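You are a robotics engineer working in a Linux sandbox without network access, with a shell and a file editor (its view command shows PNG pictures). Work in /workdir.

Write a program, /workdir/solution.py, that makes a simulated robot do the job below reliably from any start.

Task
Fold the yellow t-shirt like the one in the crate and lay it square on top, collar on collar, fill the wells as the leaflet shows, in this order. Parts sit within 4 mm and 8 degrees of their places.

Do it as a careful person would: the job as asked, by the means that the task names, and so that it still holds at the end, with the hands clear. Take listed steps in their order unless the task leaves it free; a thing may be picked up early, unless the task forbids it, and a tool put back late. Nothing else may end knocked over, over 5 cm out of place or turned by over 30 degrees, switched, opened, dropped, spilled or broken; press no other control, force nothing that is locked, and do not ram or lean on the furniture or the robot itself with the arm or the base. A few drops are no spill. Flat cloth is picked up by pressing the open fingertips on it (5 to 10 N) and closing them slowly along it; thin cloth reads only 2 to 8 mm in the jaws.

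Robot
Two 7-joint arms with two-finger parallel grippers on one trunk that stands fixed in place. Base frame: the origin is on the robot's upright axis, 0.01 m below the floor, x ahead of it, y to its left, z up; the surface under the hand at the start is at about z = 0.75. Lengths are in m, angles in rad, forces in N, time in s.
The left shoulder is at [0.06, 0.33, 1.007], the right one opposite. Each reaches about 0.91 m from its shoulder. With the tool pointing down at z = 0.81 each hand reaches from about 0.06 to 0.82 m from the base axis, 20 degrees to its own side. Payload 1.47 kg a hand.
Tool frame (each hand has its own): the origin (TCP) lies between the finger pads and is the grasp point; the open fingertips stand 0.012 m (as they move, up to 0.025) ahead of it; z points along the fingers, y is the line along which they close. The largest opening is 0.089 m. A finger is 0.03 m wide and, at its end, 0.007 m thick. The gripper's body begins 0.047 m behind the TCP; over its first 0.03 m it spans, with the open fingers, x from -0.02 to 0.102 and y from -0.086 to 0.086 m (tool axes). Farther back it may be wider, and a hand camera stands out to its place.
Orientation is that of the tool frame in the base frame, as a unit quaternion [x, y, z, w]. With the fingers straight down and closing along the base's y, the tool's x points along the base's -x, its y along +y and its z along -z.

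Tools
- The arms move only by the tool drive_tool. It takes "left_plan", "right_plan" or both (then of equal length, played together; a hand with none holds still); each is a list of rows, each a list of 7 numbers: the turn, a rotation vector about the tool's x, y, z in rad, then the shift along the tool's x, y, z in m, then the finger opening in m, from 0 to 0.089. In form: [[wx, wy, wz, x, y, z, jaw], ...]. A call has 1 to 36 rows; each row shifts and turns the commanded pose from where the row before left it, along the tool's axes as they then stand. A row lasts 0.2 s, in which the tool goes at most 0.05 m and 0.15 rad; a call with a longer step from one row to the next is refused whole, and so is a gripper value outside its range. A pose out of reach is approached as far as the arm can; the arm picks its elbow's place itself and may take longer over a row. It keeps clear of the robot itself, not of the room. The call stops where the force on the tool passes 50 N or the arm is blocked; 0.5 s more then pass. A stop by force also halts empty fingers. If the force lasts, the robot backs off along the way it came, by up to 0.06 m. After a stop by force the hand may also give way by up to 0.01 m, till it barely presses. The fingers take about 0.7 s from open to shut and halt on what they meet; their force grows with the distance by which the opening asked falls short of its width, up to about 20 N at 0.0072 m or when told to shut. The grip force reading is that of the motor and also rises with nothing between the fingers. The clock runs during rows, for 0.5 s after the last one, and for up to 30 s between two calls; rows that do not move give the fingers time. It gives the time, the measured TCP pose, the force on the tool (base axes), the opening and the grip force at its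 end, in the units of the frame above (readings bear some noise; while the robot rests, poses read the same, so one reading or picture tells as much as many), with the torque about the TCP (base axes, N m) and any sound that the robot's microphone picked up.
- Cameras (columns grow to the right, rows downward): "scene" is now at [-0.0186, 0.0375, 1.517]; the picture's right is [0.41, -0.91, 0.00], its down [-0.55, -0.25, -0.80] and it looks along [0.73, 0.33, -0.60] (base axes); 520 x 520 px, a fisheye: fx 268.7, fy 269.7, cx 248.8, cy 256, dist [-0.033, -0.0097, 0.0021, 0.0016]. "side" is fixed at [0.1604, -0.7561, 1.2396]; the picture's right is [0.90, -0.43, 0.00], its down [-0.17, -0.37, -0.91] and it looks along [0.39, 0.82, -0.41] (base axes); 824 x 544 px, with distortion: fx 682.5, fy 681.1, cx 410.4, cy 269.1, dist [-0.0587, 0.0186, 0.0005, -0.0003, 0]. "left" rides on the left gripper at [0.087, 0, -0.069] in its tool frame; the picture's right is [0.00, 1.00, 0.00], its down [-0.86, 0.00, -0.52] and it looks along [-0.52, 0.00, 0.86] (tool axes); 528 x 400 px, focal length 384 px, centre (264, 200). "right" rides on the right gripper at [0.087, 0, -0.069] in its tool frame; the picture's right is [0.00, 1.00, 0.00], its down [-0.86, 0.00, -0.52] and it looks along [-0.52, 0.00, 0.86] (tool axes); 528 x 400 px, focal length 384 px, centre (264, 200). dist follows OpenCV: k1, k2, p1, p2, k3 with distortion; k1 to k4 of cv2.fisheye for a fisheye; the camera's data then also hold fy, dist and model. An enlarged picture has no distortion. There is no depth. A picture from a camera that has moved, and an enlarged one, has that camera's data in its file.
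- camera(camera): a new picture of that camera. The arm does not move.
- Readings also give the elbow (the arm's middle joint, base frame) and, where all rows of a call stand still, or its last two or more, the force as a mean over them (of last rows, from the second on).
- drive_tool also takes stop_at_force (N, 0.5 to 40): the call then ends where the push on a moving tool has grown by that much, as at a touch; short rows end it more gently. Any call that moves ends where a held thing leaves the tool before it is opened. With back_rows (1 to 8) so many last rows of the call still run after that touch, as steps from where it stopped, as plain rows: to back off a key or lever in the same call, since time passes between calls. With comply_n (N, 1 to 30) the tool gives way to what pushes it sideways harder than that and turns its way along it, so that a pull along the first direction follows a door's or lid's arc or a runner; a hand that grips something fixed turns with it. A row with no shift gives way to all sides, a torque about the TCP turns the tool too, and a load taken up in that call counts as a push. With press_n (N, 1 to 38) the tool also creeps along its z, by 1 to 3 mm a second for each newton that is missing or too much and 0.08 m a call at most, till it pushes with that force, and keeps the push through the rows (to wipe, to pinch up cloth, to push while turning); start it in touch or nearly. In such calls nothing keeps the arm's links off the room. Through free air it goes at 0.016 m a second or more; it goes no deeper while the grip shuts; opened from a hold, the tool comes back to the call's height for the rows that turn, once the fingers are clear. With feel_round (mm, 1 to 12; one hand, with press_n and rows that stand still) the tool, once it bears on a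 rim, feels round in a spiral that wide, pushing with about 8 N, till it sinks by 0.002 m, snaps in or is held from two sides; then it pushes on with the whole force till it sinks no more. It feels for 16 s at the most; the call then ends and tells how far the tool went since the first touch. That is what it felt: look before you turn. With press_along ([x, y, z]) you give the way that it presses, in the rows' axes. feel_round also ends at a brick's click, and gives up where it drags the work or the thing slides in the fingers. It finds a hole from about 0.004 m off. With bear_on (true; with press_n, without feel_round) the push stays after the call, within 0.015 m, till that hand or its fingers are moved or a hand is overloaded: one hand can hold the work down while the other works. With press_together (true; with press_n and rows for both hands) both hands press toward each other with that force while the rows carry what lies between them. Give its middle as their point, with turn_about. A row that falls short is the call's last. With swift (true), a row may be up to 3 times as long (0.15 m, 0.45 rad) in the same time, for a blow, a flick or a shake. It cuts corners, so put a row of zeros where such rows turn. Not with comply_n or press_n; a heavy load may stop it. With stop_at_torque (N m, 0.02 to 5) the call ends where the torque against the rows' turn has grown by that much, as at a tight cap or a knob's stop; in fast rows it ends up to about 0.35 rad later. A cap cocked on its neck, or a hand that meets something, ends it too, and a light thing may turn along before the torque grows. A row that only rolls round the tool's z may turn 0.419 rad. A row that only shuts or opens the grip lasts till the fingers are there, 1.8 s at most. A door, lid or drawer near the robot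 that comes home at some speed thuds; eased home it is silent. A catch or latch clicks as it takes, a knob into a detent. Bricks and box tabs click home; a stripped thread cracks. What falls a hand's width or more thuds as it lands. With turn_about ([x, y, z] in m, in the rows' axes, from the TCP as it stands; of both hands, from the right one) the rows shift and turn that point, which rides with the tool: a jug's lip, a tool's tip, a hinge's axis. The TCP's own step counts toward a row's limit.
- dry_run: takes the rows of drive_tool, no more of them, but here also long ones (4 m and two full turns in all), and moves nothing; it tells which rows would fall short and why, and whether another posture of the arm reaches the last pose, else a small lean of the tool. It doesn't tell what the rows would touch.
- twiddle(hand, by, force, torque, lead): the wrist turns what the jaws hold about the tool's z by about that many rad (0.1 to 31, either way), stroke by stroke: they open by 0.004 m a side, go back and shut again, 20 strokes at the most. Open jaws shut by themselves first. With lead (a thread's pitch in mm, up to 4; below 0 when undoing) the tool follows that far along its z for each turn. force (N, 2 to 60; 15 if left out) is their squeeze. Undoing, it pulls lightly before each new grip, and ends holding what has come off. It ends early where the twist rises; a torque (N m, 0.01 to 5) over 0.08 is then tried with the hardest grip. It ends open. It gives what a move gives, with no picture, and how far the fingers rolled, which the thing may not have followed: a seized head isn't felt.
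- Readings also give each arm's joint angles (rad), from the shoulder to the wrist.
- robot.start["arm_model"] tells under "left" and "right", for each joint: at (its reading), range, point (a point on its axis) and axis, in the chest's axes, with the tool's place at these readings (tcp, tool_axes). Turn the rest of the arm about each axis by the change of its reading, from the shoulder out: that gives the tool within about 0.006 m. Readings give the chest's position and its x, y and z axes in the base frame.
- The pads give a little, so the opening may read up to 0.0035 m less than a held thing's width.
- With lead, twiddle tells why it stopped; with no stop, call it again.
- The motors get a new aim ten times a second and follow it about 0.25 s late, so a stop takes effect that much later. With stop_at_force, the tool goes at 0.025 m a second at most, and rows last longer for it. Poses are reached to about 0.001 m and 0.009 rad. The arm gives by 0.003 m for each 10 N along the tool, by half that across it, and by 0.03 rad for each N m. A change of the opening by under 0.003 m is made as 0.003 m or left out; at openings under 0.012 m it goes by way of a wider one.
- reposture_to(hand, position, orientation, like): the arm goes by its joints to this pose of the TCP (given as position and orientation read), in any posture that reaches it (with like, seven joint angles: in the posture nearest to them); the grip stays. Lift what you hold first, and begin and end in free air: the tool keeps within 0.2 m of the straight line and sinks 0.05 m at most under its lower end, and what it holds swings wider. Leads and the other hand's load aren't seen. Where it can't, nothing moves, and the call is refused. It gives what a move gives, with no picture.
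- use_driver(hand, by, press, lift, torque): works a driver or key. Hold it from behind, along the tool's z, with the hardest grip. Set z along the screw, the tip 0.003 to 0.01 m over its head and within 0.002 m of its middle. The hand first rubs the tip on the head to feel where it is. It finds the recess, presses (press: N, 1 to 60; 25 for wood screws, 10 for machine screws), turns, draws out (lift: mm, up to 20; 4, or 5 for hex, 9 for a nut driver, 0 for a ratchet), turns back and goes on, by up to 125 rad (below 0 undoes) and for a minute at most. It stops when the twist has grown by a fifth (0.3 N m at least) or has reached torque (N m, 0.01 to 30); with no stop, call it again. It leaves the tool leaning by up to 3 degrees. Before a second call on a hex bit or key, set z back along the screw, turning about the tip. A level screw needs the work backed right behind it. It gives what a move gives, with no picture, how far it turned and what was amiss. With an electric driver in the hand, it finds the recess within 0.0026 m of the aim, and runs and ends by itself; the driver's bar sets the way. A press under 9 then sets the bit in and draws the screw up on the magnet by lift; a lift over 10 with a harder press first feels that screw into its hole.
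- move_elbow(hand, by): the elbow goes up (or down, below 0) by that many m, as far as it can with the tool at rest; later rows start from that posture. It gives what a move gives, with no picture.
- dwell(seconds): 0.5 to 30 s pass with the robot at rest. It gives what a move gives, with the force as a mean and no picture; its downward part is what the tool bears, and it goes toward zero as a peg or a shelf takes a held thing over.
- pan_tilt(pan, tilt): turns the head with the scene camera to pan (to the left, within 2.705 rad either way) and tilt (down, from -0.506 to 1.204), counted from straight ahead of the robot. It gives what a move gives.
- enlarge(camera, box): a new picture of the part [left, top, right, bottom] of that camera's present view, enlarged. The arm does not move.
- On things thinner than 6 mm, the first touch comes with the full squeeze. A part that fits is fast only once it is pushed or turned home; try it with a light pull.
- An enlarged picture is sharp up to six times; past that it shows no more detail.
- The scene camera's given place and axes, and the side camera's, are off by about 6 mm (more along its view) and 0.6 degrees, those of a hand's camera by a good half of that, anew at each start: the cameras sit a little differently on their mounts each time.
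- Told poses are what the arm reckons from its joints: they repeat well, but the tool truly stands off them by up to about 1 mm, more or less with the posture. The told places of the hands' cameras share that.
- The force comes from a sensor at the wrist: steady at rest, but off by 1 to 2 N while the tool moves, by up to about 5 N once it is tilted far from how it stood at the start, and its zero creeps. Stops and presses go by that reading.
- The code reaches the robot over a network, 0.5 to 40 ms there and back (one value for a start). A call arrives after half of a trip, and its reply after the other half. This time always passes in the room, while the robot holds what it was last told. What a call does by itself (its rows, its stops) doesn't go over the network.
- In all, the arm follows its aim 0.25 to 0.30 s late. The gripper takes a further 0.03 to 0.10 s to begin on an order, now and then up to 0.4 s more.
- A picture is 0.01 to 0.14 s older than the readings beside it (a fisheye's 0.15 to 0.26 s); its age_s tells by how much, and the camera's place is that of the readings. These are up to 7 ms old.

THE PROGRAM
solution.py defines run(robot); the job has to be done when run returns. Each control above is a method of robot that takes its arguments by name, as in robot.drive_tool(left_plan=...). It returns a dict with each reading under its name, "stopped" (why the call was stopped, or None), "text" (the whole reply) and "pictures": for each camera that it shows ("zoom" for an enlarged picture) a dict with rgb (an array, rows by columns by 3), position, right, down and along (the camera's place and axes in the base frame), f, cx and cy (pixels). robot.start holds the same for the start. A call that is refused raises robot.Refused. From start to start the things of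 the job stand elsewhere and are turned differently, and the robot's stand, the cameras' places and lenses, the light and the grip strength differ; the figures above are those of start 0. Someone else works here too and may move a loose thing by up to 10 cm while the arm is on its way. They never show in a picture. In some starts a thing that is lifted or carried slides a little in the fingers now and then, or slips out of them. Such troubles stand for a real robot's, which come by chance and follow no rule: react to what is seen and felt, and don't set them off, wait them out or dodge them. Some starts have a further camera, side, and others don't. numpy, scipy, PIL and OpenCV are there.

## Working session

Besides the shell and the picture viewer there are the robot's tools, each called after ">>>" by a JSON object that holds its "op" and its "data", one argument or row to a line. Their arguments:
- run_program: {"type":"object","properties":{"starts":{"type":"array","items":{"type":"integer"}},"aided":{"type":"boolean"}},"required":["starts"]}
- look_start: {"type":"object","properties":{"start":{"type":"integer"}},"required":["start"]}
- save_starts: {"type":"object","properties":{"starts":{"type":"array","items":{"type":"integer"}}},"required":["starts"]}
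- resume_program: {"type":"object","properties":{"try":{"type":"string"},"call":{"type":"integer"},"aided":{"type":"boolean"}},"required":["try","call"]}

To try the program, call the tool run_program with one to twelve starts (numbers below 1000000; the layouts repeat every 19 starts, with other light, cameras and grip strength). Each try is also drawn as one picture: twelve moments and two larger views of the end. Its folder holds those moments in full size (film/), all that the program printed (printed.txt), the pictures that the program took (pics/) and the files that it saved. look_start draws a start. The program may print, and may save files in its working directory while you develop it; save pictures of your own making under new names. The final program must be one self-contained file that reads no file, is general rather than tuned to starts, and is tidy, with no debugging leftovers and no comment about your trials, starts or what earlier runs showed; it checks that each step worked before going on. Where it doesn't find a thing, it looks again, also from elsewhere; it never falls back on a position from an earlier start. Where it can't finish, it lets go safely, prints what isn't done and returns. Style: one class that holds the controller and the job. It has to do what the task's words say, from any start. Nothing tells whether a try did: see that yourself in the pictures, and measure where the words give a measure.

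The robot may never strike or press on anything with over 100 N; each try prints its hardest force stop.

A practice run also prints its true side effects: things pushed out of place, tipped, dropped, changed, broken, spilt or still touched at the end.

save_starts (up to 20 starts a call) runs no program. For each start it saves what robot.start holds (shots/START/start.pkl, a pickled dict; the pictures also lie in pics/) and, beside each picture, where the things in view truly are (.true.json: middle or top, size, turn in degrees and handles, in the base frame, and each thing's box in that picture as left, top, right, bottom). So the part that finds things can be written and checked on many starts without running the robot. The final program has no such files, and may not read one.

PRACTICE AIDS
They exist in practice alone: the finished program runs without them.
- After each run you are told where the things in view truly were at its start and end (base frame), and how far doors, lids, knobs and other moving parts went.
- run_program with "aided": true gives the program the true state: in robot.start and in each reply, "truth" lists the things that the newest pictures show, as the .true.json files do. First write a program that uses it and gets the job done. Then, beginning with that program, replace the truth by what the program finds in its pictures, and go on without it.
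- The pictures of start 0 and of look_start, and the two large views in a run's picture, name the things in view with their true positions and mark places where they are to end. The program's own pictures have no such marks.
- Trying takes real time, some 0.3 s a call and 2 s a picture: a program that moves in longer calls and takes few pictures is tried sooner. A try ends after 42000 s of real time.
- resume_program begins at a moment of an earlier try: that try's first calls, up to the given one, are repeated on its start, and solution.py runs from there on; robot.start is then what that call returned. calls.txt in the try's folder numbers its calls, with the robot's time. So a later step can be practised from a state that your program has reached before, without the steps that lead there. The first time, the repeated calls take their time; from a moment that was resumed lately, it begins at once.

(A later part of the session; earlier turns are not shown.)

```bash
cd /workdir && cat src/45_cloth.py
```

```text
    # ------------------------------------------------------------------ handling the shirt

    def level_way(self, h, places, z, yaw, jaw, lean=0.0):
        """Heading and lean, near those asked, that put both fingertips evenly on each of the places."""
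        options = sorted((abs(turn) + 1.5 * more, yaw + turn, lean + more)
                         for turn in np.arange(-0.6, 0.61, 0.1) for more in np.arange(0, 1.11 - lean, 0.05))
        for _, yaw, lean in options:
            if all(self.stretch(h, *self.tips_at(xy, z, tool(yaw, lean), jaw)[:2]) < WRIST_REACH for xy in places):
                return yaw, lean
        raise RuntimeError('the shirt is out of reach')

    def touch(self, ways, force, clear=0.12):
        """Set fingertips down near way points, one hand after the other. Gives the way points that press with force."""
        self.travel({h: (p + UP * 0.018, R, jaw) for h, (p, R, jaw) in ways.items()}, clear)
        pressed = {}
        for h, (p, R, jaw) in ways.items():
            idle = self.load(h)
            self.go(h, (p - UP * 0.006, R, jaw), step=0.004, stop_at_force=3)
            pressed[h] = self.pose(h)[0] - UP * np.clip(force - self.load(h) + idle, -8, force) * 0.0003, R, jaw
            self.note('touch', h, self.pose(h)[0] - p, self.load(h) - idle)
        return pressed

    def pinch(self, grips, jaw=0.05, lean=0.0, z=0.0, force=5):
        """Pinch up cloth at {hand: (place, heading of the tool)}. Gives the headings used."""
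        poses = {h: self.level_way(h, [xy], z, yaw, jaw, lean) for h, (xy, yaw) in grips.items()}
        ways = self.touch({h: self.tips_at(grips[h][0], z, tool(*poses[h]), jaw) for h in grips}, force)
        self.move({h: [(p, R, jaw), (p - R.apply(UP) * (self.tip(0) - self.tip(jaw)), R, 0.0)] for h, (p, R, _) in ways.items()})
        self.note('pinch', {h: (np.round(grips[h][0], 3).tolist(), np.round(poses[h], 2).tolist(), self.width(h)) for h in grips})
        if min(map(self.width, grips)) < 0.0007:
            raise RuntimeError('the fingers have missed the cloth')
        self.holding |= set(grips)
        return {h: poses[h][0] for h in grips}

    def lead(self, ways, **options):
        """Move with cloth in the fingers, and check that it is still there."""
        self.move(ways, **options)
        self.note('lead', [(np.round(self.pose(h)[0] - ways[h][-1][0], 3).tolist(), self.width(h), np.round(self.last[h + '_joint angles'], 1).tolist()) for h in ways])
        if min(map(self.width, ways)) < 0.0004:
            raise RuntimeError('the cloth has slipped from the fingers')

    def let_go(self, *hands, jaw=0.03):
        self.holding -= set(hands)
        self.move({h: [self.shifted(h, UP * z, jaw) for z in (0.002, 0.004, 0.09)] for h in hands})

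    def abreast(self, span, yaws, *stops):
        """Way points for both hands, span apart, at stops (frame of their middle, height, least lean)."""
        return {h: [self.over(h, outward(np.array(frame), [0, SIDE[h] * span / 2]), z, yaws[h], lean=lean)
                    for frame, z, lean in stops] for h in HANDS}

    def work_line(self):
        """Where across the bench the shirt is spread."""
        return self.crate[1] + CRATE[3] / 2 + 0.31

    def fan_out(self, place, yaw, twist):
        """Lift the shirt by a tip till it hangs free, turn it, and lay it out toward the left."""
        yaw = self.pinch(dict(left=(place, yaw)), 0.06)['left']
        y, turned = self.work_line(), 0.2 + twist
        self.lead(dict(left=[self.over('left', xy, z, yaw + share * (turned - yaw)) for xy, z, share in (
            (place, 0.1, 0), ((place + [0.14, y]) / 2, 0.45, 0.3), ((0.08, y + 0.04), 0.58, 0.65), ((0.238, y - 0.21), 0.58, 1))]), rest=4)
        self.lead(dict(left=[self.over('left', xy, z, turned) for xy, z in (
            ((0.226, y + 0.03), 0.29), ((0.214, y + 0.27), 0.04), ((0.21, y + 0.35), 0.012))]), step=0.1)
        self.let_go('left')

    def spread(self, grips):
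        """Take the shirt by both cuffs, stretch it, and lay it out toward the robot as far as the bench's edge."""
        yaws, y, square = self.pinch(grips), self.work_line(), dict(left=0.0, right=0.0)
        (left, _), (right, _) = (grips[h] for h in HANDS)
        ways = self.abreast(min(0.44, norm(left - right)), yaws, (at((left + right) / 2, heading(left - right) - np.pi / 2), 0.1, 0))
        self.lead({h: ways[h] + high for h, high in self.abreast(0.43, square, ((0.2, y, 0), 0.43, 0)).items()})
        self.lead(self.abreast(0.53, square, ((0.2, y, 0), 0.43, 0)), stop_at_force=3)
        span = norm(self.fingertips('left') - self.fingertips('right')) - 0.015
        self.note('span', span)
        y -= np.clip(2 * (self.distance('right', (0.35, y - span / 2)) - 0.85), 0, 0.08)
        end = self.V.get('end', 0.04)
        if self.print_shows(np.array([0.2, y, 0.36])):
            stops = ((end + 0.165, 0.18, 0.4), (end + 0.035, 0.05, 0.4), (end, 0.012, 0.3))
        else:
            stops = ((0.2, 0.22, 0.4), (0.0, 0.115, 0.2), (0.0, 0.05, 0.2), (0.03, 0.012, 0.2))
        self.lead(self.abreast(span, square, ((0.385, y, 0), 0.4, 0)), rest=3, slack=0.04)
        self.lead(self.abreast(span, square, *(((x, y, 0), z, lean) for x, z, lean in ((0.375, 0.36, 0), *stops))))
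        self.let_go(*HANDS)
        return len(stops) == 3

    def brush_open(self, frame):
        """Hold the shirt down with one hand and brush its turned-back top over the bench's edge with the other."""
        place = outward(frame, [-0.17, -0.085])
        self.go('right', self.touch(dict(right=self.over('right', place, 0.0, self.bearing('right', place), lean=0.8)), 5)['right'])
        self.holding.add('right')
        for y in self.V.get('strokes', (0.06, -0.06)):
            start = outward(frame, [-0.3, y])
            p, R, jaw = self.touch(dict(left=self.tips_at(start, 0.0, tool(np.pi / 2), 0.0)), 2, clear=0.07)['left']
            self.go('left', (p, R, jaw), (p + [-0.04 - start[0], 0.3 * y, 0], R, jaw), step=0.025)
            self.snap('brush')
        self.holding.clear()
        self.move({h: [self.shifted(h, UP * 0.1)] for h in HANDS})

    def draw_in(self, frame):
        """Press open fingertips on the shirt near its hem and slide it square onto the bench."""
        place, goal = outward(frame, [-0.09, 0]), np.array([HEM - 0.09, max(frame[1], self.work_line() - 0.02)])
        yaw, lean = self.level_way('left', [place, goal], 0.0, 0.0, 0.085)
        way = self.touch(dict(left=self.tips_at(place, 0.0, tool(yaw + frame[2], lean), 0.085)), 7)['left']
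        p, R, jaw = self.tips_at(goal, 0.0, tool(yaw, lean), 0.085)
        self.go('left', way, (at(p[:2], way[0][2]), R, jaw), step=0.015, rest=1)
        self.go('left', self.shifted('left', UP * 0.15))

    def unfold(self):
        """Bring the shirt to lie flat on its face, with its collar toward the robot. Gives its frame."""
        y = self.work_line()
        cloth, twist, spread, flap = self.observe((0.22, y + 0.12)), -np.pi, False, False
        for _ in range(self.V.get('rounds', 10)):
            frame, body, top = self.fit_shirt()
            self.note('FIT', frame, body, top)
            if body < 0.02:
                if frame[0] < HEM - 0.05:
                    if flap:
                        self.brush_open(frame)
                    self.draw_in(frame)
                    cloth = self.observe((0.24, y))
                    frame, body, top = self.fit_shirt()
                    self.note('FIT', frame, body, top)
                if body < 0.015 and top < 0.03:
                    return frame
                grips = {h: self.corner(cloth, cloth[np.argmax(SIDE[h] * inward(frame, cloth)[:, 1])], 0.008) for h in HANDS}
            elif spread:
                yaw = self.pinch(dict(left=self.corner(cloth, cloth[np.argmax(cloth @ [1, -0.3])], 0.008)))['left']
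                cuff = np.array([0.24, y - 0.2])
                self.lead(dict(left=[self.over('left', xy, z, yaw) for xy, z in ((self.fingertips('left')[:2], 0.04), (cuff, 0.04), (cuff, 0.012))]))
                self.let_go('left')
                cloth = self.observe((0.22, y))
                tips = dict(left=cloth[cloth[:, 1].argmax()], right=cloth[np.argmin(norm(cloth - cuff - [0.02, -0.02]))])
                grips = {h: self.corner(cloth, tips[h], 0.008) for h in HANDS}
            else:
                self.fan_out(*self.loose_end(cloth), twist)
                twist = 0.0
                grips = self.fan_tips(self.observe((0.22, y + 0.08)))
            flap = self.spread(grips)
            spread = not spread
            cloth = self.observe((0.2, y))
        raise RuntimeError('the shirt does not come to lie flat')

    def fold_over(self, start, end):
        """Pinch the cloth's edge and lay it over in an arc."""
        yaw = self.pinch(dict(left=(start, wrap(heading(end - start) + np.pi / 2, np.pi))))['left']
        R, top = self.pose('left')[1], 0.42 * norm(end - start)
        self.lead(dict(left=[self.tips_at(start + share * (end - start), 0.013 + rise * top, R, 0.0)
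                             for share, rise in ((0.04, 0.25), (0.18, 0.65), (0.5, 1), (0.82, 0.65), (1, 0))]))
        if self.V.get('stroke'):
            self.holding.clear()
            on = end + 0.035 * unit(end - start)
            self.go('left', *(self.tips_at(xy, z, R, 0.024) for xy, z in ((end, 0.012), (end, 0.011), (on, 0.011), (on, 0.08))), step=0.03)
        else:
            self.let_go('left')

    def fold_sides(self, frame):
        for side in (1, -1):
            low = next((x for x in np.arange(-0.025, -0.11, -0.005) if self.distance('left', outward(frame, [x, side * 0.17])) < 0.855), -0.11)
            hem, tip, cuff = (low, 0.173), (-0.352, 0.258), (-0.31, 0.232)
            for x, width in ((hem, tip), (cuff, hem), (hem, cuff))[self.V.get('order', 0)]:
                shirt = inward(frame, self.bench[self.cloth]) * [1, side]
                edge = shirt[abs(shirt[:, 0] - x) < 0.006, 1].max()
                self.fold_over(*outward(frame, [[x, side * (edge - 0.008)], [x, side * (0.226 - width)]]))
                self.observe((0.24, frame[1]))

    def fold_in_half(self, cloth, y):
        """Take the strip by both shoulders, draw it back to line y, and lay the shoulders on the hem."""
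        frame, size = self.box(cloth)
        strip, span = inward(frame, cloth), 0.176
        x = np.mean([strip[abs(strip[:, 1] - side * (span / 2 - 0.01)) < 0.005, 0].min() for side in (1, -1)]) + 0.014
        yaws = {h: SIDE[h] * np.pi / 2 for h in HANDS}
        self.pinch({h: (outward(frame, [x, SIDE[h] * span / 2]), frame[2] + yaws[h]) for h in HANDS}, 0.06)
        back = max(self.shoulder('left')[0] + 0.25, -0.16)
        self.lead(self.abreast(span, yaws, (at(outward(frame, [x, 0]), frame[2]), 0.03, 0), *(
            ((back + on, y, 0), z, 0) for on, z in ((0, 0.04), (0.035, 0.077), (0.13, 0.11), (0.31, 0.11)))))
        self.shots = [self.picture(h) for h in HANDS]
        self.snap('mid')
        hem = back + 0.40
        self.lead(self.abreast(span, yaws, ((hem - 0.04, y, 0), 0.06, 0), ((hem - 0.012, y, 0), 0.02, 0)), step=0.04)
        self.let_go(*HANDS)

    def lay_on_pile(self, cloth):
        """Take the folded shirt by its two far corners and lay it on the one in the crate, fold first."""
        frame, size = self.box(cloth)
        pack = inward(frame, cloth)
        x = min(pack[abs(pack[:, 1] - side * (size[1] / 2 - 0.025)) < 0.005, 0].max() for side in (1, -1)) - 0.018
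        across = pack[abs(pack[:, 0] - x + 0.005) < 0.005, 1]
        middle, span = (across.max() + across.min()) / 2, max(np.ptp(across) - 0.016, 0.18)
        yaws = self.pinch({h: (outward(frame, [x, middle + SIDE[h] * span / 2]), frame[2] + 0.15) for h in HANDS}, 0.06, 0.3)
        pile, hang = at(outward(self.crate, PILE[:2]), self.crate[2]), x + size[0] / 2

        def stop(base, back, z):
            return at(outward(base, [x - back * hang, middle]), base[2]), z, 0.3

        high = hang + PILE_TOP + 0.035
        self.lead(self.abreast(span, yaws, stop(frame, 0.05, 0.05), stop(frame, 0.4, high)))
        yaws = {h: pile[2] for h in HANDS}
        self.lead(self.abreast(span, yaws, stop(pile, 0.9, high), stop(pile, 1.03, high - 0.02)), step=0.03, rest=2)
        self.snap('hang')
        self.lead(self.abreast(span, yaws, *(stop(pile, back, PILE_TOP + 0.008 + rise * hang)
                                             for back, rise in ((0.97, 0.93), (0.5, 0.6), (0.12, 0.22), (0, 0)))), step=0.03)
        self.let_go(*HANDS, jaw=0.05)
```

```bash
cd /workdir && cat src/40_clothsee.py
```

```text
    # ------------------------------------------------------------------ seeing the shirt

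    def cloth_in(self, shots, XY, z):
        """Mask of the largest piece of shirt that the pictures show on a grid at height z."""
        votes, count = 0.0, 0.0
        for shot in shots:
            tint = colours(cv2.GaussianBlur(shot['rgb'], (0, 0), 0.8))
            seen = self.sample(shot, self.unhidden(shot), at(XY, z)) > 0.99
            votes = votes + seen * self.sample(shot, tint['yellow'].astype(np.float32), at(XY, z))
            count = count + seen
        mask = (votes > 0.6 * count) & (XY[..., 0] > 0)
        mask &= beyond(self.crate, CRATE[2:], XY) > 0.012 if z < PILE_TOP else True
        pieces = blobs(cv2.morphologyEx(mask.astype(np.uint8), cv2.MORPH_OPEN, disc(1)))
        if not pieces or pieces[0].sum() * CELL ** 2 < 0.012:
            raise RuntimeError('the shirt is nowhere in sight')
        return binary_fill_holes(pieces[0])

    def observe(self, middle, distance=0.6):
        """Map the shirt on the bench from two sides. Gives the points that it covers."""
        aims = [np.add(middle, [0, side * 0.2 * distance]) for side in (1, -1)]
        self.shots = [self.look('left', aim, distance, -self.bearing('left', aim)) for aim in aims]
        self.cloth = self.cloth_in(self.shots, self.bench, 0.005)
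        return self.bench[self.cloth]

    def print_shows(self, point):
        """Whether the head sees the red of the shirt's print near a point."""
        point = self.axes.apply(point) + self.origin
        way = point - [0, 0, 1.52]
        self.robot.pan_tilt(pan=heading(way), tilt=float(np.arctan2(-way[2], norm(way[:2]))))
        shot = self.robot.enlarge(camera='scene', box=[205, 205, 305, 305])['pictures']['zoom']
        v = np.array([shot['right'], shot['down'], shot['along']]) @ (point - shot['position'])
        red = np.argwhere(colours(cv2.GaussianBlur(shot['rgb'], (0, 0), 1.5))['red'])[:, ::-1]
        near = norm((red - [shot['cx'], shot['cy']]) * v[2] / shot['f'] - v[:2]) < 0.07
        self.note('print', near.sum() * (v[2] / shot['f']) ** 2 * 1e4)
        return near.sum() * (v[2] / shot['f']) ** 2 > 0.0003

    def outside(self, points):
        """How far points lie outside the shirt as it was last mapped; below 0 inside it."""
        out, inside = (cv2.distanceTransform(m.astype(np.uint8), cv2.DIST_L2, 5) for m in (~self.cloth, self.cloth))
        index = ((points - self.bench[0, 0]) / CELL).astype(np.float32)
        return CELL * cv2.remap(out - inside, index[None, :, ::-1], None, cv2.INTER_LINEAR, borderMode=cv2.BORDER_REPLICATE)[0]

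    def fit_shirt(self):
        """The frame of the spread shirt, and how far its body and its top are from lying flat."""
        half = np.concatenate([np.linspace(a, b, int(norm(b - a) / 0.01), endpoint=False) for a, b in zip(SHIRT, SHIRT[1:])])
        edge = np.concatenate([half, half * [1, -1]])
        body = edge[:, 0] > -0.24
        cloth = self.bench[self.cloth]
        hem = np.percentile(cloth[:, 0], 99)
        start = np.array([hem, cloth[cloth[:, 0] > hem - 0.2, 1].mean(), 0.0])
        frame = least_squares(lambda x: self.outside(outward(start + x - 1, edge[body])), np.ones(3),
                              loss='soft_l1', f_scale=0.003, diff_step=0.003).x - 1 + start
        off = abs(self.outside(outward(frame, edge)))
        return frame, np.percentile(off[body], 95), np.percentile(off[~body], 90)

    @staticmethod
    def corner(cloth, tip, inset):
        """Where and with what heading of the tool to pinch a corner of the cloth."""
        out = unit(tip - cloth[norm(cloth - tip) < 0.05].mean(0))
        return tip - inset * out, wrap(heading(out) + np.pi / 2, np.pi)

    @staticmethod
    def loose_end(cloth):
        """Where and how to pinch the end that sticks farthest out of a heap."""
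        out = cloth - cloth.mean(0)
        tip = cloth[np.argmax(norm(out) + 0.3 * out[:, 1])]
        lobe = norm(cloth - tip) < 0.06
        way = ray(heading(out[lobe & (norm(out) > norm(out[lobe]).max() - 0.024)].mean(0)) - 0.06)
        return cloth.mean(0) + way * ((out[lobe] @ way).max() - 0.013), wrap(heading(way) + np.pi / 2, np.pi)

    def fan_tips(self, cloth):
        """Where and how to pinch the apex of the fanned shirt and the end of its nearest long lobe."""
        apex = cloth[cloth[:, 1].argmax()]
        away, angle = norm(cloth - apex), np.arctan2(cloth[:, 0] - apex[0], apex[1] - cloth[:, 1])
        nearest = angle[away > min(0.495, away.max() - 0.035)].min()
        cuff = cloth[np.argmax(away * (angle < nearest + 0.07))]
        return dict(left=self.corner(cloth, apex, 0.008), right=self.corner(cloth, cuff, 0.008))

    @staticmethod
    def box(cloth):
        """Frame and size of the smallest rectangle round the cloth that lies roughly along the bench's axes."""
        boxes = []
        for turn in np.arange(-0.5, 0.5, 0.01):
            low, high = np.percentile(inward(np.array([0, 0, turn]), cloth), [0.5, 99.5], axis=0)
            boxes.append((np.prod(high - low), turn, outward(np.array([0, 0, turn]), (low + high) / 2), high - low))
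        _, turn, middle, size = min(boxes)
        return at(middle, turn), size
```

```bash
cd /workdir && cat src/06_shapes.py src/20_see.py src/22_cal.py src/24_fit.py
```

```text
def outline(*shapes):
    """Points and normals' headings along circles (x, y, diameter) and rectangles (x, y, length, width)."""
    points, normals = [], []
    for x, y, *size in shapes:
        if len(size) == 1:
            angles = np.linspace(0, 2 * np.pi, 48, endpoint=False)
            points.append([x, y] + size[0] / 2 * ray(angles))
        else:
            angles = np.repeat(np.arange(4) * np.pi / 2, 12)
            along = np.tile(np.linspace(-0.88, 0.88, 12), 4)[:, None] * ray(angles + np.pi / 2)
            points.append([x, y] + (ray(angles) + along) * size / 2)
        normals.append(angles)
    return np.concatenate(points), np.concatenate(normals)


def beyond(frame, size, points):
    """How far points lie outside a circle or rectangle of this size; below 0 inside it."""
    points = inward(frame, points)
    if len(size) == 1:
        return norm(points) - size[0] / 2
    out = abs(points) - np.divide(size, 2)
    return norm(np.maximum(out, 0)) + np.minimum(out.max(-1), 0)



    # ------------------------------------------------------------------ finding the bench, the crate and the parts

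    def find_crate(self, shots, guess, span, turn, cell):
        levels = {RIM: outline(CRATE, CRATE_INSIDE), STRIP: outline(*(part.well for part in PARTS.values()))}
        return next(self.matches(shots, levels, guess, span, np.arange(-turn, turn + 1e-6, 8 * cell), cell))

    def search(self):
        """Look round with both hands until the crate shows. Gives its rough frame."""
        for h, bearings in (('right', (0.3, -0.3)), ('left', (-0.4, 0.1)), ('right', (0.8, -0.9)), ('left', (0.7, -0.9))):
            for bearing in bearings:
                middle = self.shoulder(h)[:2] + 0.64 * ray(bearing)
                frame, score = self.find_crate([self.look(h, middle, 0.64, slant=0.3)], at(middle, 0.0), 0.35, 1.1, 0.003)
                if 0.17 < score < 0.4:
                    frame, score = self.find_crate([self.look(h, frame[:2], 0.6, slant=0.2)], frame, 0.1, 0.3, 0.003)
                if score > 0.3:
                    return frame
            self.park(h)
        raise RuntimeError('the crate is nowhere in sight')

    def find_front_edge(self, shots):
        """A frame on the bench's front edge, with x across it."""
        along = np.arange(-0.45, 0.45, 0.003)
        line = np.stack([0 * along, along], -1), 0 * along
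        return next(self.matches(shots, {0.0: line}, np.zeros(3), (0.07, 0.002), np.arange(-0.1, 0.1, 0.004), 0.002))

    def rebase(self, frame, z=0.0):
        self.origin = self.origin + self.axes.apply(at(frame[:2], z))
        self.axes = self.axes * Rotation.from_euler('z', frame[2])

    def survey(self):
        """Find the crate, calibrate both hand cameras and set the bench frame."""
        self.park(*HANDS)
        crate = self.search()
        self.rebase(at(outward(crate, [-0.28, CRATE[3] / 2]), crate[2]))
        self.park(*HANDS)
        shots, heights = [], []
        for h in HANDS:
            aim = np.array([0.16, np.clip(self.shoulder(h)[1], -0.27, 0.3)])
            views = [self.look(h, aim + offset, *view) for offset, *view in (
                ((0, 0), 0.58, 0, 0), ((0, 0.13), 0.45, 1.4, 0.1), ((0, 0), 0.3, 1.4, 0),
                ((0.1, 0), 0.45, 0, 0.45), ((0, 0), 0.3, -1.4, 0), ((0, -0.13), 0.45, -1.4, 0.1))]
            heights.append(self.calibrate(h, views, aim))
            shots += views
            self.park(h)
        self.rebase(np.zeros(3), np.mean(heights))
        edge, score = self.find_front_edge(shots)
        if score < 0.25:
            raise RuntimeError("the bench's edge does not show")
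        self.rebase(edge)
        self.crate = np.array([0.28, -CRATE[3] / 2, 0.0])
        self.locate_crate()

    def locate_crate(self):
        h = self.nearer(self.crate)
        for turn, span in ((0.0, 0.12), (0.7, 0.3), (-0.7, 0.3)):
            shot = self.look(h, self.crate[:2] - [0.03, 0], 0.55, turn)
            frame, score = self.find_crate([shot], self.crate, span, 0.5, 0.003)
            if score > 0.25:
                self.crate = self.find_crate([shot], frame, 0.012, 0.024, 0.001)[0]
                return
        raise RuntimeError('the crate is no longer in sight')

    def take_stock(self):
        """Find on the bench all parts that are not yet in their wells."""
        self.parts = {name: self.well(name) for name in PARTS if name in self.done}
        for x, ys in ((0.1, (-0.45, -0.25, -0.05, 0.15)), (0.32, (-0.52, -0.44)), (0.2, (0.15, 0.35, 0.55)),
                      (0.04, (-0.55, -0.35, -0.15, 0.05))):
            if len(self.parts) < len(PARTS):
                shots = [self.look(self.nearer((x, y)), (x, y), 0.45, slant=0.3) for y in ys]
                for name in set(PARTS) - set(self.parts):
                    frame = self.find_part(name, shots, [x + 0.06, np.mean(ys)], (0.2, np.ptp(ys) / 2 + 0.15))
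                    if frame is not None:
                        self.parts[name] = frame

    def triangulate(self, shots, pixels, valid, slack):
        """Where features (pixels per picture) lie, and by what angles their lines of sight miss them."""
        eyes, lines = map(np.array, zip(*(self.sight(s, p) for s, p in zip(shots, pixels))))
        eyes = eyes + slack
        across = (np.eye(3) - lines[..., None] * lines[..., None, :]) * valid[..., None, None]
        points = np.linalg.solve(across.sum(0), np.einsum('snij,sj->ni', across, eyes)[..., None])[..., 0]
        away = points - eyes[:, None]
        return points, np.einsum('snij,snj->sni', across, away / norm(away)[..., None])[valid]

    def calibrate(self, h, shots, middle):
        """Work out how a hand's camera sits on its mount. Gives the height at which it sees the bench top."""
        cell = 0.0012
        XY = grid(middle - 0.3, middle + 0.3, cell)
        maps, seen = [], []
        for shot in shots:
            grey = np.log(self.sample(shot, shot['rgb'], at(XY, 0.01)).sum(-1, dtype=np.float32) + 30)
            grey = cv2.GaussianBlur(grey, (0, 0), 1.0) - cv2.GaussianBlur(grey, (0, 0), 5)
            grey /= np.sqrt(cv2.GaussianBlur(grey ** 2, (0, 0), 8)) + 0.01
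            maps.append(np.clip(128 + 50 * grey, 0, 255).astype(np.uint8))
            seen.append(cv2.erode((self.sample(shot, self.unhidden(shot), at(XY, 0.01)) > 0.99).astype(np.uint8), disc(16)))
        first = cv2.goodFeaturesToTrack(maps[0], 700, 0.02, 10, mask=seen[0], blockSize=11)
        tracks, valid = [], []
        for image, shown in zip(maps, seen):
            there, found, error = cv2.calcOpticalFlowPyrLK(maps[0], image, first, None, winSize=(23, 23), maxLevel=2)
            back = cv2.calcOpticalFlowPyrLK(image, maps[0], there, None, winSize=(23, 23), maxLevel=2)[0]
            shown = cv2.remap(shown, there, None, cv2.INTER_NEAREST)
            valid.append(((found > 0) & (shown > 0) & (error < 22) & (norm(back - first) < 0.4))[:, 0])
            tracks.append(XY[0, 0] + cell * there[:, 0, ::-1])
        keep = np.sum(valid, 0) >= 3
        if keep.sum() < 25:
            raise RuntimeError('the %s camera shows too little detail' % h)
        valid = np.array(valid)[:, keep]
        pixels = [self.project(shot, at(track[keep], 0.01)) for shot, track in zip(shots, tracks)]
        scatter = np.array([0.003, 0.003, 0.007] + [0.006] * 3 + [0.0008] * 3 * len(shots))

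        def scene(x):
            self.mount[h], slack = np.split(x * scatter, [6])
            return self.triangulate(shots, pixels, valid, slack.reshape(-1, 3))

        best = least_squares(lambda x: np.append(scene(x)[1] / 0.0007, x), 0 * scatter, loss='soft_l1', f_scale=1.5).x
        heights = scene(best)[0][:, 2]
        crowd = (abs(heights - heights[:, None]) < 0.002).sum(1)
        lowest = heights[crowd > 0.5 * crowd.max()].min()
        return np.median(heights[abs(heights - lowest - 0.001) < 0.004])

    def edge_map(self, shots, XY, z):
        """The edges that the pictures show at height z, as vectors at twice their angle."""
        total, count = 0.0, 0.0
        for shot in shots:
            image = cv2.GaussianBlur(shot['rgb'].astype(np.float32), (0, 0), 0.5)
            image = cv2.GaussianBlur(np.log(self.sample(shot, image, at(XY, z)) + 25), (0, 0), 0.7)
            edge = ((np.gradient(image, axis=0) + 1j * np.gradient(image, axis=1)) ** 2).mean(-1)
            seen = cv2.erode(self.sample(shot, self.unhidden(shot), at(XY, z)), disc(3)) > 0.99
            total = total + seen * edge / (abs(edge) + 0.06 * np.sqrt(abs(edge)) + 1e-9)
            count = count + seen
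        return np.dstack([total.real, total.imag]).astype(np.float32) / np.maximum(count, 1, dtype=np.float32)[..., None]

    def matches(self, shots, levels, guess, span, turns=(0.0,), cell=0.001):
        """Frames near guess in which outlines, {height: outline}, lie on edges, best first, with scores up to 1."""
        extent = int(max(norm(points).max() for points, _ in levels.values()) / cell) + 2
        reach = (extent + 4) * cell + np.asarray(span)
        XY = grid(guess[:2] - reach, guess[:2] + reach, cell)
        levels = [(self.edge_map(shots, XY, z), *shape) for z, shape in levels.items()]

        def everywhere(turn, edges, points, normals):
            kernel = np.zeros((2 * extent + 1, 2 * extent + 1, 2), np.float32)
            index = np.round(outward(np.array([extent, extent, turn]), points / cell)).astype(int)
            np.add.at(kernel, tuple(index.T), ray(2 * (normals + turn)) / len(points))
            return sum(cv2.filter2D(edges[..., k], -1, kernel[..., k], borderType=cv2.BORDER_CONSTANT) for k in (0, 1))

        def around(places, turn, edges, points, normals):
            index = (places[:, None] + outward(np.array([0, 0, turn]), points) - XY[0, 0]) / cell
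            found = cv2.remap(edges, index[..., ::-1].astype(np.float32), None, cv2.INTER_CUBIC)
            return (found * ray(2 * (normals + turn))).sum(-1).mean(-1)

        table = np.array([np.mean([everywhere(guess[2] + turn, *level) for level in levels], 0) for turn in turns])
        table[:, (abs(XY - guess[:2]) > span).any(-1)] = -1
        while table.max() > -1:
            k, i, j = np.unravel_index(table.argmax(), table.shape)
            table[:, norm(XY - XY[i, j]) < 0.012] = -1
            places = XY[i, j] + grid([-1.5, -1.5], [1.6, 1.6], 0.15).reshape(-1, 2) * cell
            fine = guess[2] + turns[k] + (np.linspace(-1, 1, 15) * (turns[1] - turns[0]) if len(turns) > 1 else np.zeros(1))
            scores = np.array([np.mean([around(places, turn, *level) for level in levels], 0) for turn in fine])
            k, i = np.unravel_index(scores.argmax(), scores.shape)
            yield np.array([*places[i], fine[k]]), scores.max()

    def find_part(self, name, shots, near, span, base=0.0, trusting=False):
        """The frame in which the pictures show a part standing at height base, or None.
        Trusting, the outline of its top is enough; else its colour has to show too."""
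        part = PARTS[name]
        top, (side, normals) = outline((0, 0, *part.top)), outline((0, 0, *part.size))
        turns = np.arange(0, np.pi, 0.1) if len(part.size) > 1 else (0.0,)
        best, found = 0.45 if len(part.size) > 1 else 0.28, None
        for frame, score in islice(self.matches(shots, {base + part.height: top}, at(near, 0.0), span, turns), 12):
            if trusting:
                self.note('top', name, score)
                return frame if score > 0.4 else None
            walls, lids, rings = [], [], []
            for shot in shots:
                facing = ray(normals + frame[2]) @ unit(self.camera(shot)[0] - at(frame[:2], part.height))[:2] > 0.12
                foot = outward(frame, side[facing])
                walls += [self.pixels(shot, at(foot, base + share * part.height)) for share in (0.35, 0.55, 0.75)]
                lids += [self.pixels(shot, at(outward(frame, top[0] * k), base + part.height)) for k in (0.3, 0.6, 0.8)]
                rings += [self.pixels(shot, at(outward(frame, top[0] * 1.35), base + part.height))]
            walls, lids, rings = map(np.concatenate, (walls, lids, rings))
            sides = lids if part.colour in ('white', 'amber') else walls
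            if len(sides) < 10 or len(lids) < 100:
                continue
            brighter = (rings.sum(-1) < np.percentile(lids.sum(-1), 15)).mean()
            merit = score * min(1.0, colours(sides)[part.colour].mean() / (0.95 if sides is lids else 0.4)) * (0.5 + 0.5 * brighter)
            if merit > best:
                best, found = merit, frame
        return found

    def pixels(self, shot, points):
        """The colours of those of the points that a picture shows."""
        if not len(points):
            return np.zeros((0, 3))
        shown = self.sample(shot, self.unhidden(shot), points[None])[0] > 0.99
        return self.sample(shot, shot['rgb'], points[None])[0, shown].astype(float)
```

```bash
cd /workdir && cat src/30_parts.py src/60_job.py
```

```text
    # ------------------------------------------------------------------ handling the parts and the crate

    def well(self, name):
        return at(outward(self.crate, PARTS[name].well[:2]), self.crate[2])

    def obstacles(self, but=None):
        """Frame, footprint and height of what stands on the bench."""
        pile = at(outward(self.crate, PILE[:2]), self.crate[2])
        return [(self.crate, CRATE[2:], RIM), (pile, np.add(PILE[2:], 0.02), PILE_TOP + 0.045 * ('shirt' in self.done))] + [
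            (frame, PARTS[name].size, PARTS[name].height + FLOOR * (name in self.done))
            for name, frame in self.parts.items() if name != but]

    def clearance(self, way, but=None):
        """The least distance between the gripper at a way point and the things on the bench."""
        p, R, jaw = way
        hull = [(x, side * (jaw / 2 + y), z) for x in (-0.016, 0, 0.016) for side in (1, -1)
                for y, z in ((0, self.tip(jaw)), (0.008, self.tip(jaw)), (0.014, 0), (0.024, -0.022), (0.041, -0.047))]
        hull += [(x, y, z) for y in (-0.04, 0, 0.04)
                 for x, z in ((-0.02, -0.047), (0.04, -0.047), (0.102, -0.047), (-0.04, -0.08), (-0.045, -0.12))]
        hull = p + R.apply(hull)
        return min(np.maximum(beyond(frame, size, hull[:, :2]), hull[:, 2] - top).min() for frame, size, top in self.obstacles(but))

    def grip_way(self, name, xy, base, yaw, lean, play):
        """The way point that has the fingers round the upper end of a part standing at xy."""
        part = PARTS[name]
        R = tool(yaw, lean)
        pads = self.tips_at(xy, base + max(part.height - 0.04, 0.029), R, part.size[-1])[0] + R.apply(UP * 0.006)
        return at(xy, pads[2]) - R.apply(UP * 0.006), R, min(part.size[-1] + play, WIDE)

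    def plan_grip(self, name, goal, base):
        """The hand, the lean, and the tool's headings at a part and at its goal that suit best."""
        plans = []
        for h in HANDS:
            for lean in np.arange(0, 1.1, 0.1):
                ends = []
                for frame, z, play in ((self.parts[name], 0.0, 0.022), (goal, base, 0.01)):
                    options = [(9.0, 0.0)]
                    for yaw in frame[2] + np.arange(0, 6.28, np.pi / (1 if len(PARTS[name].size) > 1 else 12)):
                        turn = abs(wrap(yaw - self.bearing(h, frame)))
                        way = self.grip_way(name, frame[:2], z, yaw, lean, play)
                        if turn < 2.3 and self.stretch(h, *way[:2]) < WRIST_REACH - 0.008:
                            options.append((0.1 * turn + 150 * max(0.0, (0.001 if z else 0.008) - self.clearance(way, name)), yaw))
                    ends.append(min(options))
                plans.append((ends[0][0] + ends[1][0] + lean + self.distance(h, goal), h, lean, ends[0][1], ends[1][1]))
        if min(plans)[0] > 4:
            raise RuntimeError('there is no way to grip the ' + name)
        return min(plans)[1:]

    def close_views(self, h, xy, z):
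        return [self.look(h, xy, 0.27, turn, 0.25, z) for turn in (1.2, -1.2)]

    def pick(self, name, h, yaw, lean):
        """Close a hand on a part, after a last look from just above it."""
        part, frame = PARTS[name], self.parts[name]
        p, R, jaw = self.grip_way(name, frame[:2], 0.0, yaw, lean, 0.022)
        self.travel({h: (p + UP * 0.1, R, WIDE)})
        again = self.find_part(name, [self.picture(h)], frame[:2], 0.02, trusting=True)
        if again is None or norm(again[:2] - frame[:2]) > 0.005:
            raise RuntimeError('the %s is not where it was' % name)
        self.go(h, (p + UP * 0.045, R, jaw))
        if self.go(h, (p, R, jaw), stop_at_force=4) or not self.arrived(h, (p, R)):
            raise RuntimeError('the fingers do not get round the ' + name)
        self.go(h, (p, R, part.size[-1] + 0.006), (p, R, part.size[-1] - 0.005), rest=1)
        self.note('grip', name, h, yaw, lean, again - frame, self.width(h), self.last[h + '_grip_force'])
        if abs(self.width(h) - part.size[-1]) > 0.004:
            raise RuntimeError('the %s is not in the fingers' % name)
        self.holding.add(h)

    def route(self, name, start, goal):
        """A point to pass and a height that take a part to its goal as low as may be."""
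        vias = np.vstack([grid([0.04, -0.53], [0.45, 0.2], 0.02).reshape(-1, 2), (start + goal) / 2])
        share = np.linspace(0, 1, 40)[:, None, None]
        path = np.concatenate([end + share * (vias - end) for end in (start, goal)])
        room = norm(PARTS[name].size) / 2 + 0.015
        height = np.max([top * (beyond(frame, size, path) < room).any(0) for frame, size, top in self.obstacles(name)], 0)
        best = np.argmin(8 * height + norm(vias - start) + norm(vias - goal) + 0.01 * norm(vias - vias[-1]))
        return vias[best], height[best] + 0.014

    def carry(self, name, h, goal, base, yaws, lean):
        start = self.parts[name][:2]
        via, height = self.route(name, start, goal[:2])
        first, last = (self.bearing(h, xy) + wrap(yaw - self.bearing(h, xy)) for xy, yaw in zip((start, goal), yaws))
        stops = ((start, first), (via, (first + last) / 2), (goal[:2], last))
        self.go(h, *(self.grip_way(name, xy, height, yaw, lean, -0.005) for xy, yaw in stops), step=0.03)

    def seat(self, name, h, goal, yaw, lean):
        """Lower the held part into its well; where it meets the edge, try again a little to the side."""
        def way(offset, z):
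            return self.grip_way(name, goal[:2] + offset, z, yaw, lean, -0.005)

        def height():
            return self.pose(h)[0][2] - way(0, 0.0)[0][2]

        offsets = [np.zeros(2)] + [0.0014 * ring * ray(yaw + np.pi * i / (3 * ring)) for ring in (1, 2, 3) for i in range(6 * ring)]
        likely, above = np.zeros(2), STRIP + 0.007
        for _ in range(14):
            offset = offsets.pop(int(np.argmin(norm(np.array(offsets) - likely))))
            self.go(h, way(offset, above), rest=1)
            before = np.array(self.last[h + '_ft_torque'])
            if not self.go(h, way(offset, STRIP - 0.007), step=0.0012, stop_at_force=2.5) or height() < STRIP - 0.004:
                self.go(h, way(offset, FLOOR - 0.003), step=0.002, stop_at_force=7)
                self.note('seated', offset, height(), self.last[h + '_wrist_force'])
                if height() < STRIP - 0.008:
                    return True
            torque = self.axes.inv().apply(self.last[h + '_ft_torque'] - before)
            likely = 0.8 * offset + 0.0014 * unit([torque[1], -torque[0]])
            self.note('rim', offset, height(), self.last[h + '_wrist_force'], torque)
            above = max(height(), STRIP) + 0.003
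            self.go(h, way(offset, above))
        return False

    def release(self, h, play):
        self.holding.discard(h)
        self.go(h, self.shifted(h, 0, min(self.width(h) + play, WIDE)), rest=1)
        self.go(h, self.shifted(h, UP * 0.06), step=0.03)

    def set_down(self, name, h, goal, yaw, lean):
        self.go(h, self.grip_way(name, goal[:2], 0.014, yaw, lean, -0.005), step=0.03)
        self.go(h, self.grip_way(name, goal[:2], -0.003, yaw, lean, -0.005), step=0.002, stop_at_force=3)
        self.parts[name] = goal
        self.release(h, 0.014)

    def free_spot(self, name, limit):
        """A place on the bench for a part, clear of everything and to the right of limit."""
        spots = grid([0.055, -0.52], [0.36, limit], 0.01).reshape(-1, 2)
        room = np.min([beyond(frame, size, spots) for frame, size, _ in self.obstacles(name)], 0)
        cost = norm(spots - self.parts[name][:2]) - 30 * np.minimum(room, 0.062)
        cost += 10 * np.min([[max(0.78, self.distance(h, spot), self.distance(h, self.parts[name])) for spot in spots] for h in HANDS], 0)
        return at(spots[cost.argmin()], 0.0)

    def move_part(self, name, goal=None):
        """One attempt to take a part to a place on the bench or, without one, into its well."""
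        if name not in self.parts:
            raise RuntimeError('the %s is nowhere in sight' % name)
        base = FLOOR if goal is None else 0.0
        h = self.plan_grip(name, self.well(name) if base else goal, base)[0]
        if base:
            goal = self.locate_well(name, h)
        frame = self.find_part(name, self.close_views(h, self.parts[name][:2], PARTS[name].height), self.parts[name][:2], 0.02, trusting=True)
        if frame is None:
            raise RuntimeError('the %s is not where it was' % name)
        self.parts[name] = frame
        h, lean, *yaws = self.plan_grip(name, goal, base)
        self.pick(name, h, yaws[0], lean)
        self.carry(name, h, goal, base, yaws, lean)
        if not base:
            return self.set_down(name, h, goal, yaws[1], lean)
        if not self.seat(name, h, goal, yaws[1], lean):
            self.parts[name] = goal
            self.carry(name, h, frame, 0.0, yaws[::-1], lean)
            self.set_down(name, h, frame, yaws[0], lean)
            raise RuntimeError('the %s does not go into its well' % name)
        self.release(h, 0.011)

    def locate_well(self, name, h):
        for _ in range(2):
            shots = [self.look(h, self.well(name)[:2], 0.3, turn, 0.0, STRIP) for turn in (1.2, -1.2)]
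            empty = [other for other in PARTS if other not in self.done][:2]
            wells = outline(*((*np.subtract(PARTS[other].well[:2], PARTS[name].well[:2]), *PARTS[other].well[2:]) for other in empty))
            frame, score = next(self.matches(shots, {STRIP: wells}, self.well(name), 0.01, cell=0.0007))
            self.note('well', name, frame - self.well(name), score)
            if score > 0.35:
                self.crate = self.crate + frame - self.well(name)
                return frame
            self.locate_crate()
        raise RuntimeError('the well of the %s does not show' % name)

    def sits(self, name):
        """Whether a part is seen to stand on the floor of its well."""
        well = self.well(name)
        shots = [self.look(self.nearer(well), well[:2], 0.27, turn, slant, FLOOR + PARTS[name].height) for turn, slant in ((0.6, 0), (0, 0.6))]
        frame = self.find_part(name, shots, well[:2], 0.015, FLOOR, trusting=True)
        self.note('sits', name, None if frame is None else frame - well)
        return frame is not None and norm(frame[:2] - well[:2]) < 0.005

    def wall_grip(self, h, x, frames):
        """Way points that have a hand on the crate's left wall with the crate in each of these frames, or None."""
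        for lean in np.arange(0, 1.0, 0.05):
            ways = [self.tips_at(outward(frame, [x, (CRATE[3] + CRATE_INSIDE[3]) / 4]), 0.013, tool(frame[2], lean), 0.0) for frame in frames]
            if max(self.stretch(h, *way[:2]) for way in ways) < WRIST_REACH - 0.008:
                return ways
        return None

    def slide_crate(self, goal):
        """Slide the crate to a frame, with one hand on its wall and the fingers of the other in a well."""
        for _ in range(4):
            if norm(self.crate[:2] - goal[:2]) < 0.008:
                return
            frames, hole = (self.crate, goal), next(iter(PARTS.values())).well
            h, ways = 'left', dict(left=self.wall_grip('left', hole[0], frames), right=[
                self.tips_at(outward(frame, hole[:2]), 0.014, tool(frame[2]), 0.026) for frame in frames])
            if not ways[h]:
                h, ways = 'right', dict(right=self.wall_grip('right', 0.0, (self.crate, self.crate + [0, 0.07, 0])))
            if not ways[h]:
                raise RuntimeError('the crate is out of reach')
            self.travel({k: (w[0][0] + UP * 0.035, w[0][1], 0.024 if k == h else 0.014) for k, w in ways.items()})
            if self.move({k: [(*w[0][:2], self.jaw[k])] for k, w in ways.items()}, 0.004, stop_at_force=5):
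                raise RuntimeError('the fingers do not get a hold on the crate')
            self.move({k: w[:1] for k, w in ways.items()}, rest=1)
            if not 0.004 < self.width(h) < 0.012:
                raise RuntimeError("the crate's wall is not in the fingers")
            stuck = self.move({k: w[1:] for k, w in ways.items()}, stop_at_force=18)
            self.note('slid', stuck, [self.last[k + '_wrist_force'] for k in ways])
            self.move({k: [self.shifted(k, UP * z, 0.022) for z in (0, 0, 0.05)] for k in ways}, 0.03)
            self.crate = self.crate + at((self.pose(h)[0] - ways[h][0][0])[:2], 0.0)
            self.locate_crate()
            if stuck:
                break
        raise RuntimeError('the crate does not slide')

    # ------------------------------------------------------------------ the job

    def withdraw(self):
        """Put down whatever is still held, open the hands and take them out of the way."""
        for h in set(HANDS) - self.parked:
            if h in self.holding and self.width(h) > self.jaw[h] + 0.0007:
                self.holding.discard(h)
                self.go(h, self.shifted(h, -UP * max(0.0, self.fingertips(h)[2] - 0.02)), stop_at_force=3)
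            self.release(h, 0.014)
        self.park(*HANDS)

    def persist(self, step, *arguments, tries=4):
        """Do a step; where it goes wrong, withdraw, look at everything anew and try it again."""
        for left in reversed(range(tries)):
            try:
                return step(*arguments)
            except (RuntimeError, self.robot.Refused) as trouble:
                if not left:
                    raise
                print('Trying again:', trouble)
                self.withdraw()
                self.locate_crate()
                self.take_stock()

    def clear_bench(self, limit):
        """Move aside the parts that stand to the left of limit."""
        for name in sorted(self.parts, key=lambda name: self.parts[name][1]):
            if self.parts[name][1] > limit:
                self.move_part(name, self.free_spot(name, limit))

    def fill(self, name):
        there = name not in self.parts or norm(self.parts[name][:2] - self.well(name)[:2]) < 0.02
        if not (there and self.sits(name)):
            self.move_part(name)
            if not self.sits(name):
                raise RuntimeError('the %s does not sit in its well' % name)
        self.done.append(name)
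        self.parts[name] = self.well(name)

    def plan_transfer(self):
        """Where to fold the shirt in half and where to have the crate, so that both hands reach both places."""
        plans = []
        for y in self.work_line() + np.arange(-0.1, 0.11, 0.01):
            for shift in np.arange(0, y - 0.16 - self.crate[1] - CRATE[3] / 2, 0.01):
                crate = self.crate + [0, shift, 0]
                far = [self.distance(h, outward(crate, [0.1, PILE[1] + SIDE[h] * 0.1])) - 0.015 for h in HANDS]
                far += [self.distance('right', (0.25, y - 0.1)), 0.76]
                plans.append((max(far) + 0.02 * shift + 0.05 * abs(y - self.work_line()), y, shift))
        self.note('transfer', np.array(min(plans)))
        return min(plans)[1], self.crate + [0, min(plans)[2], 0]
```

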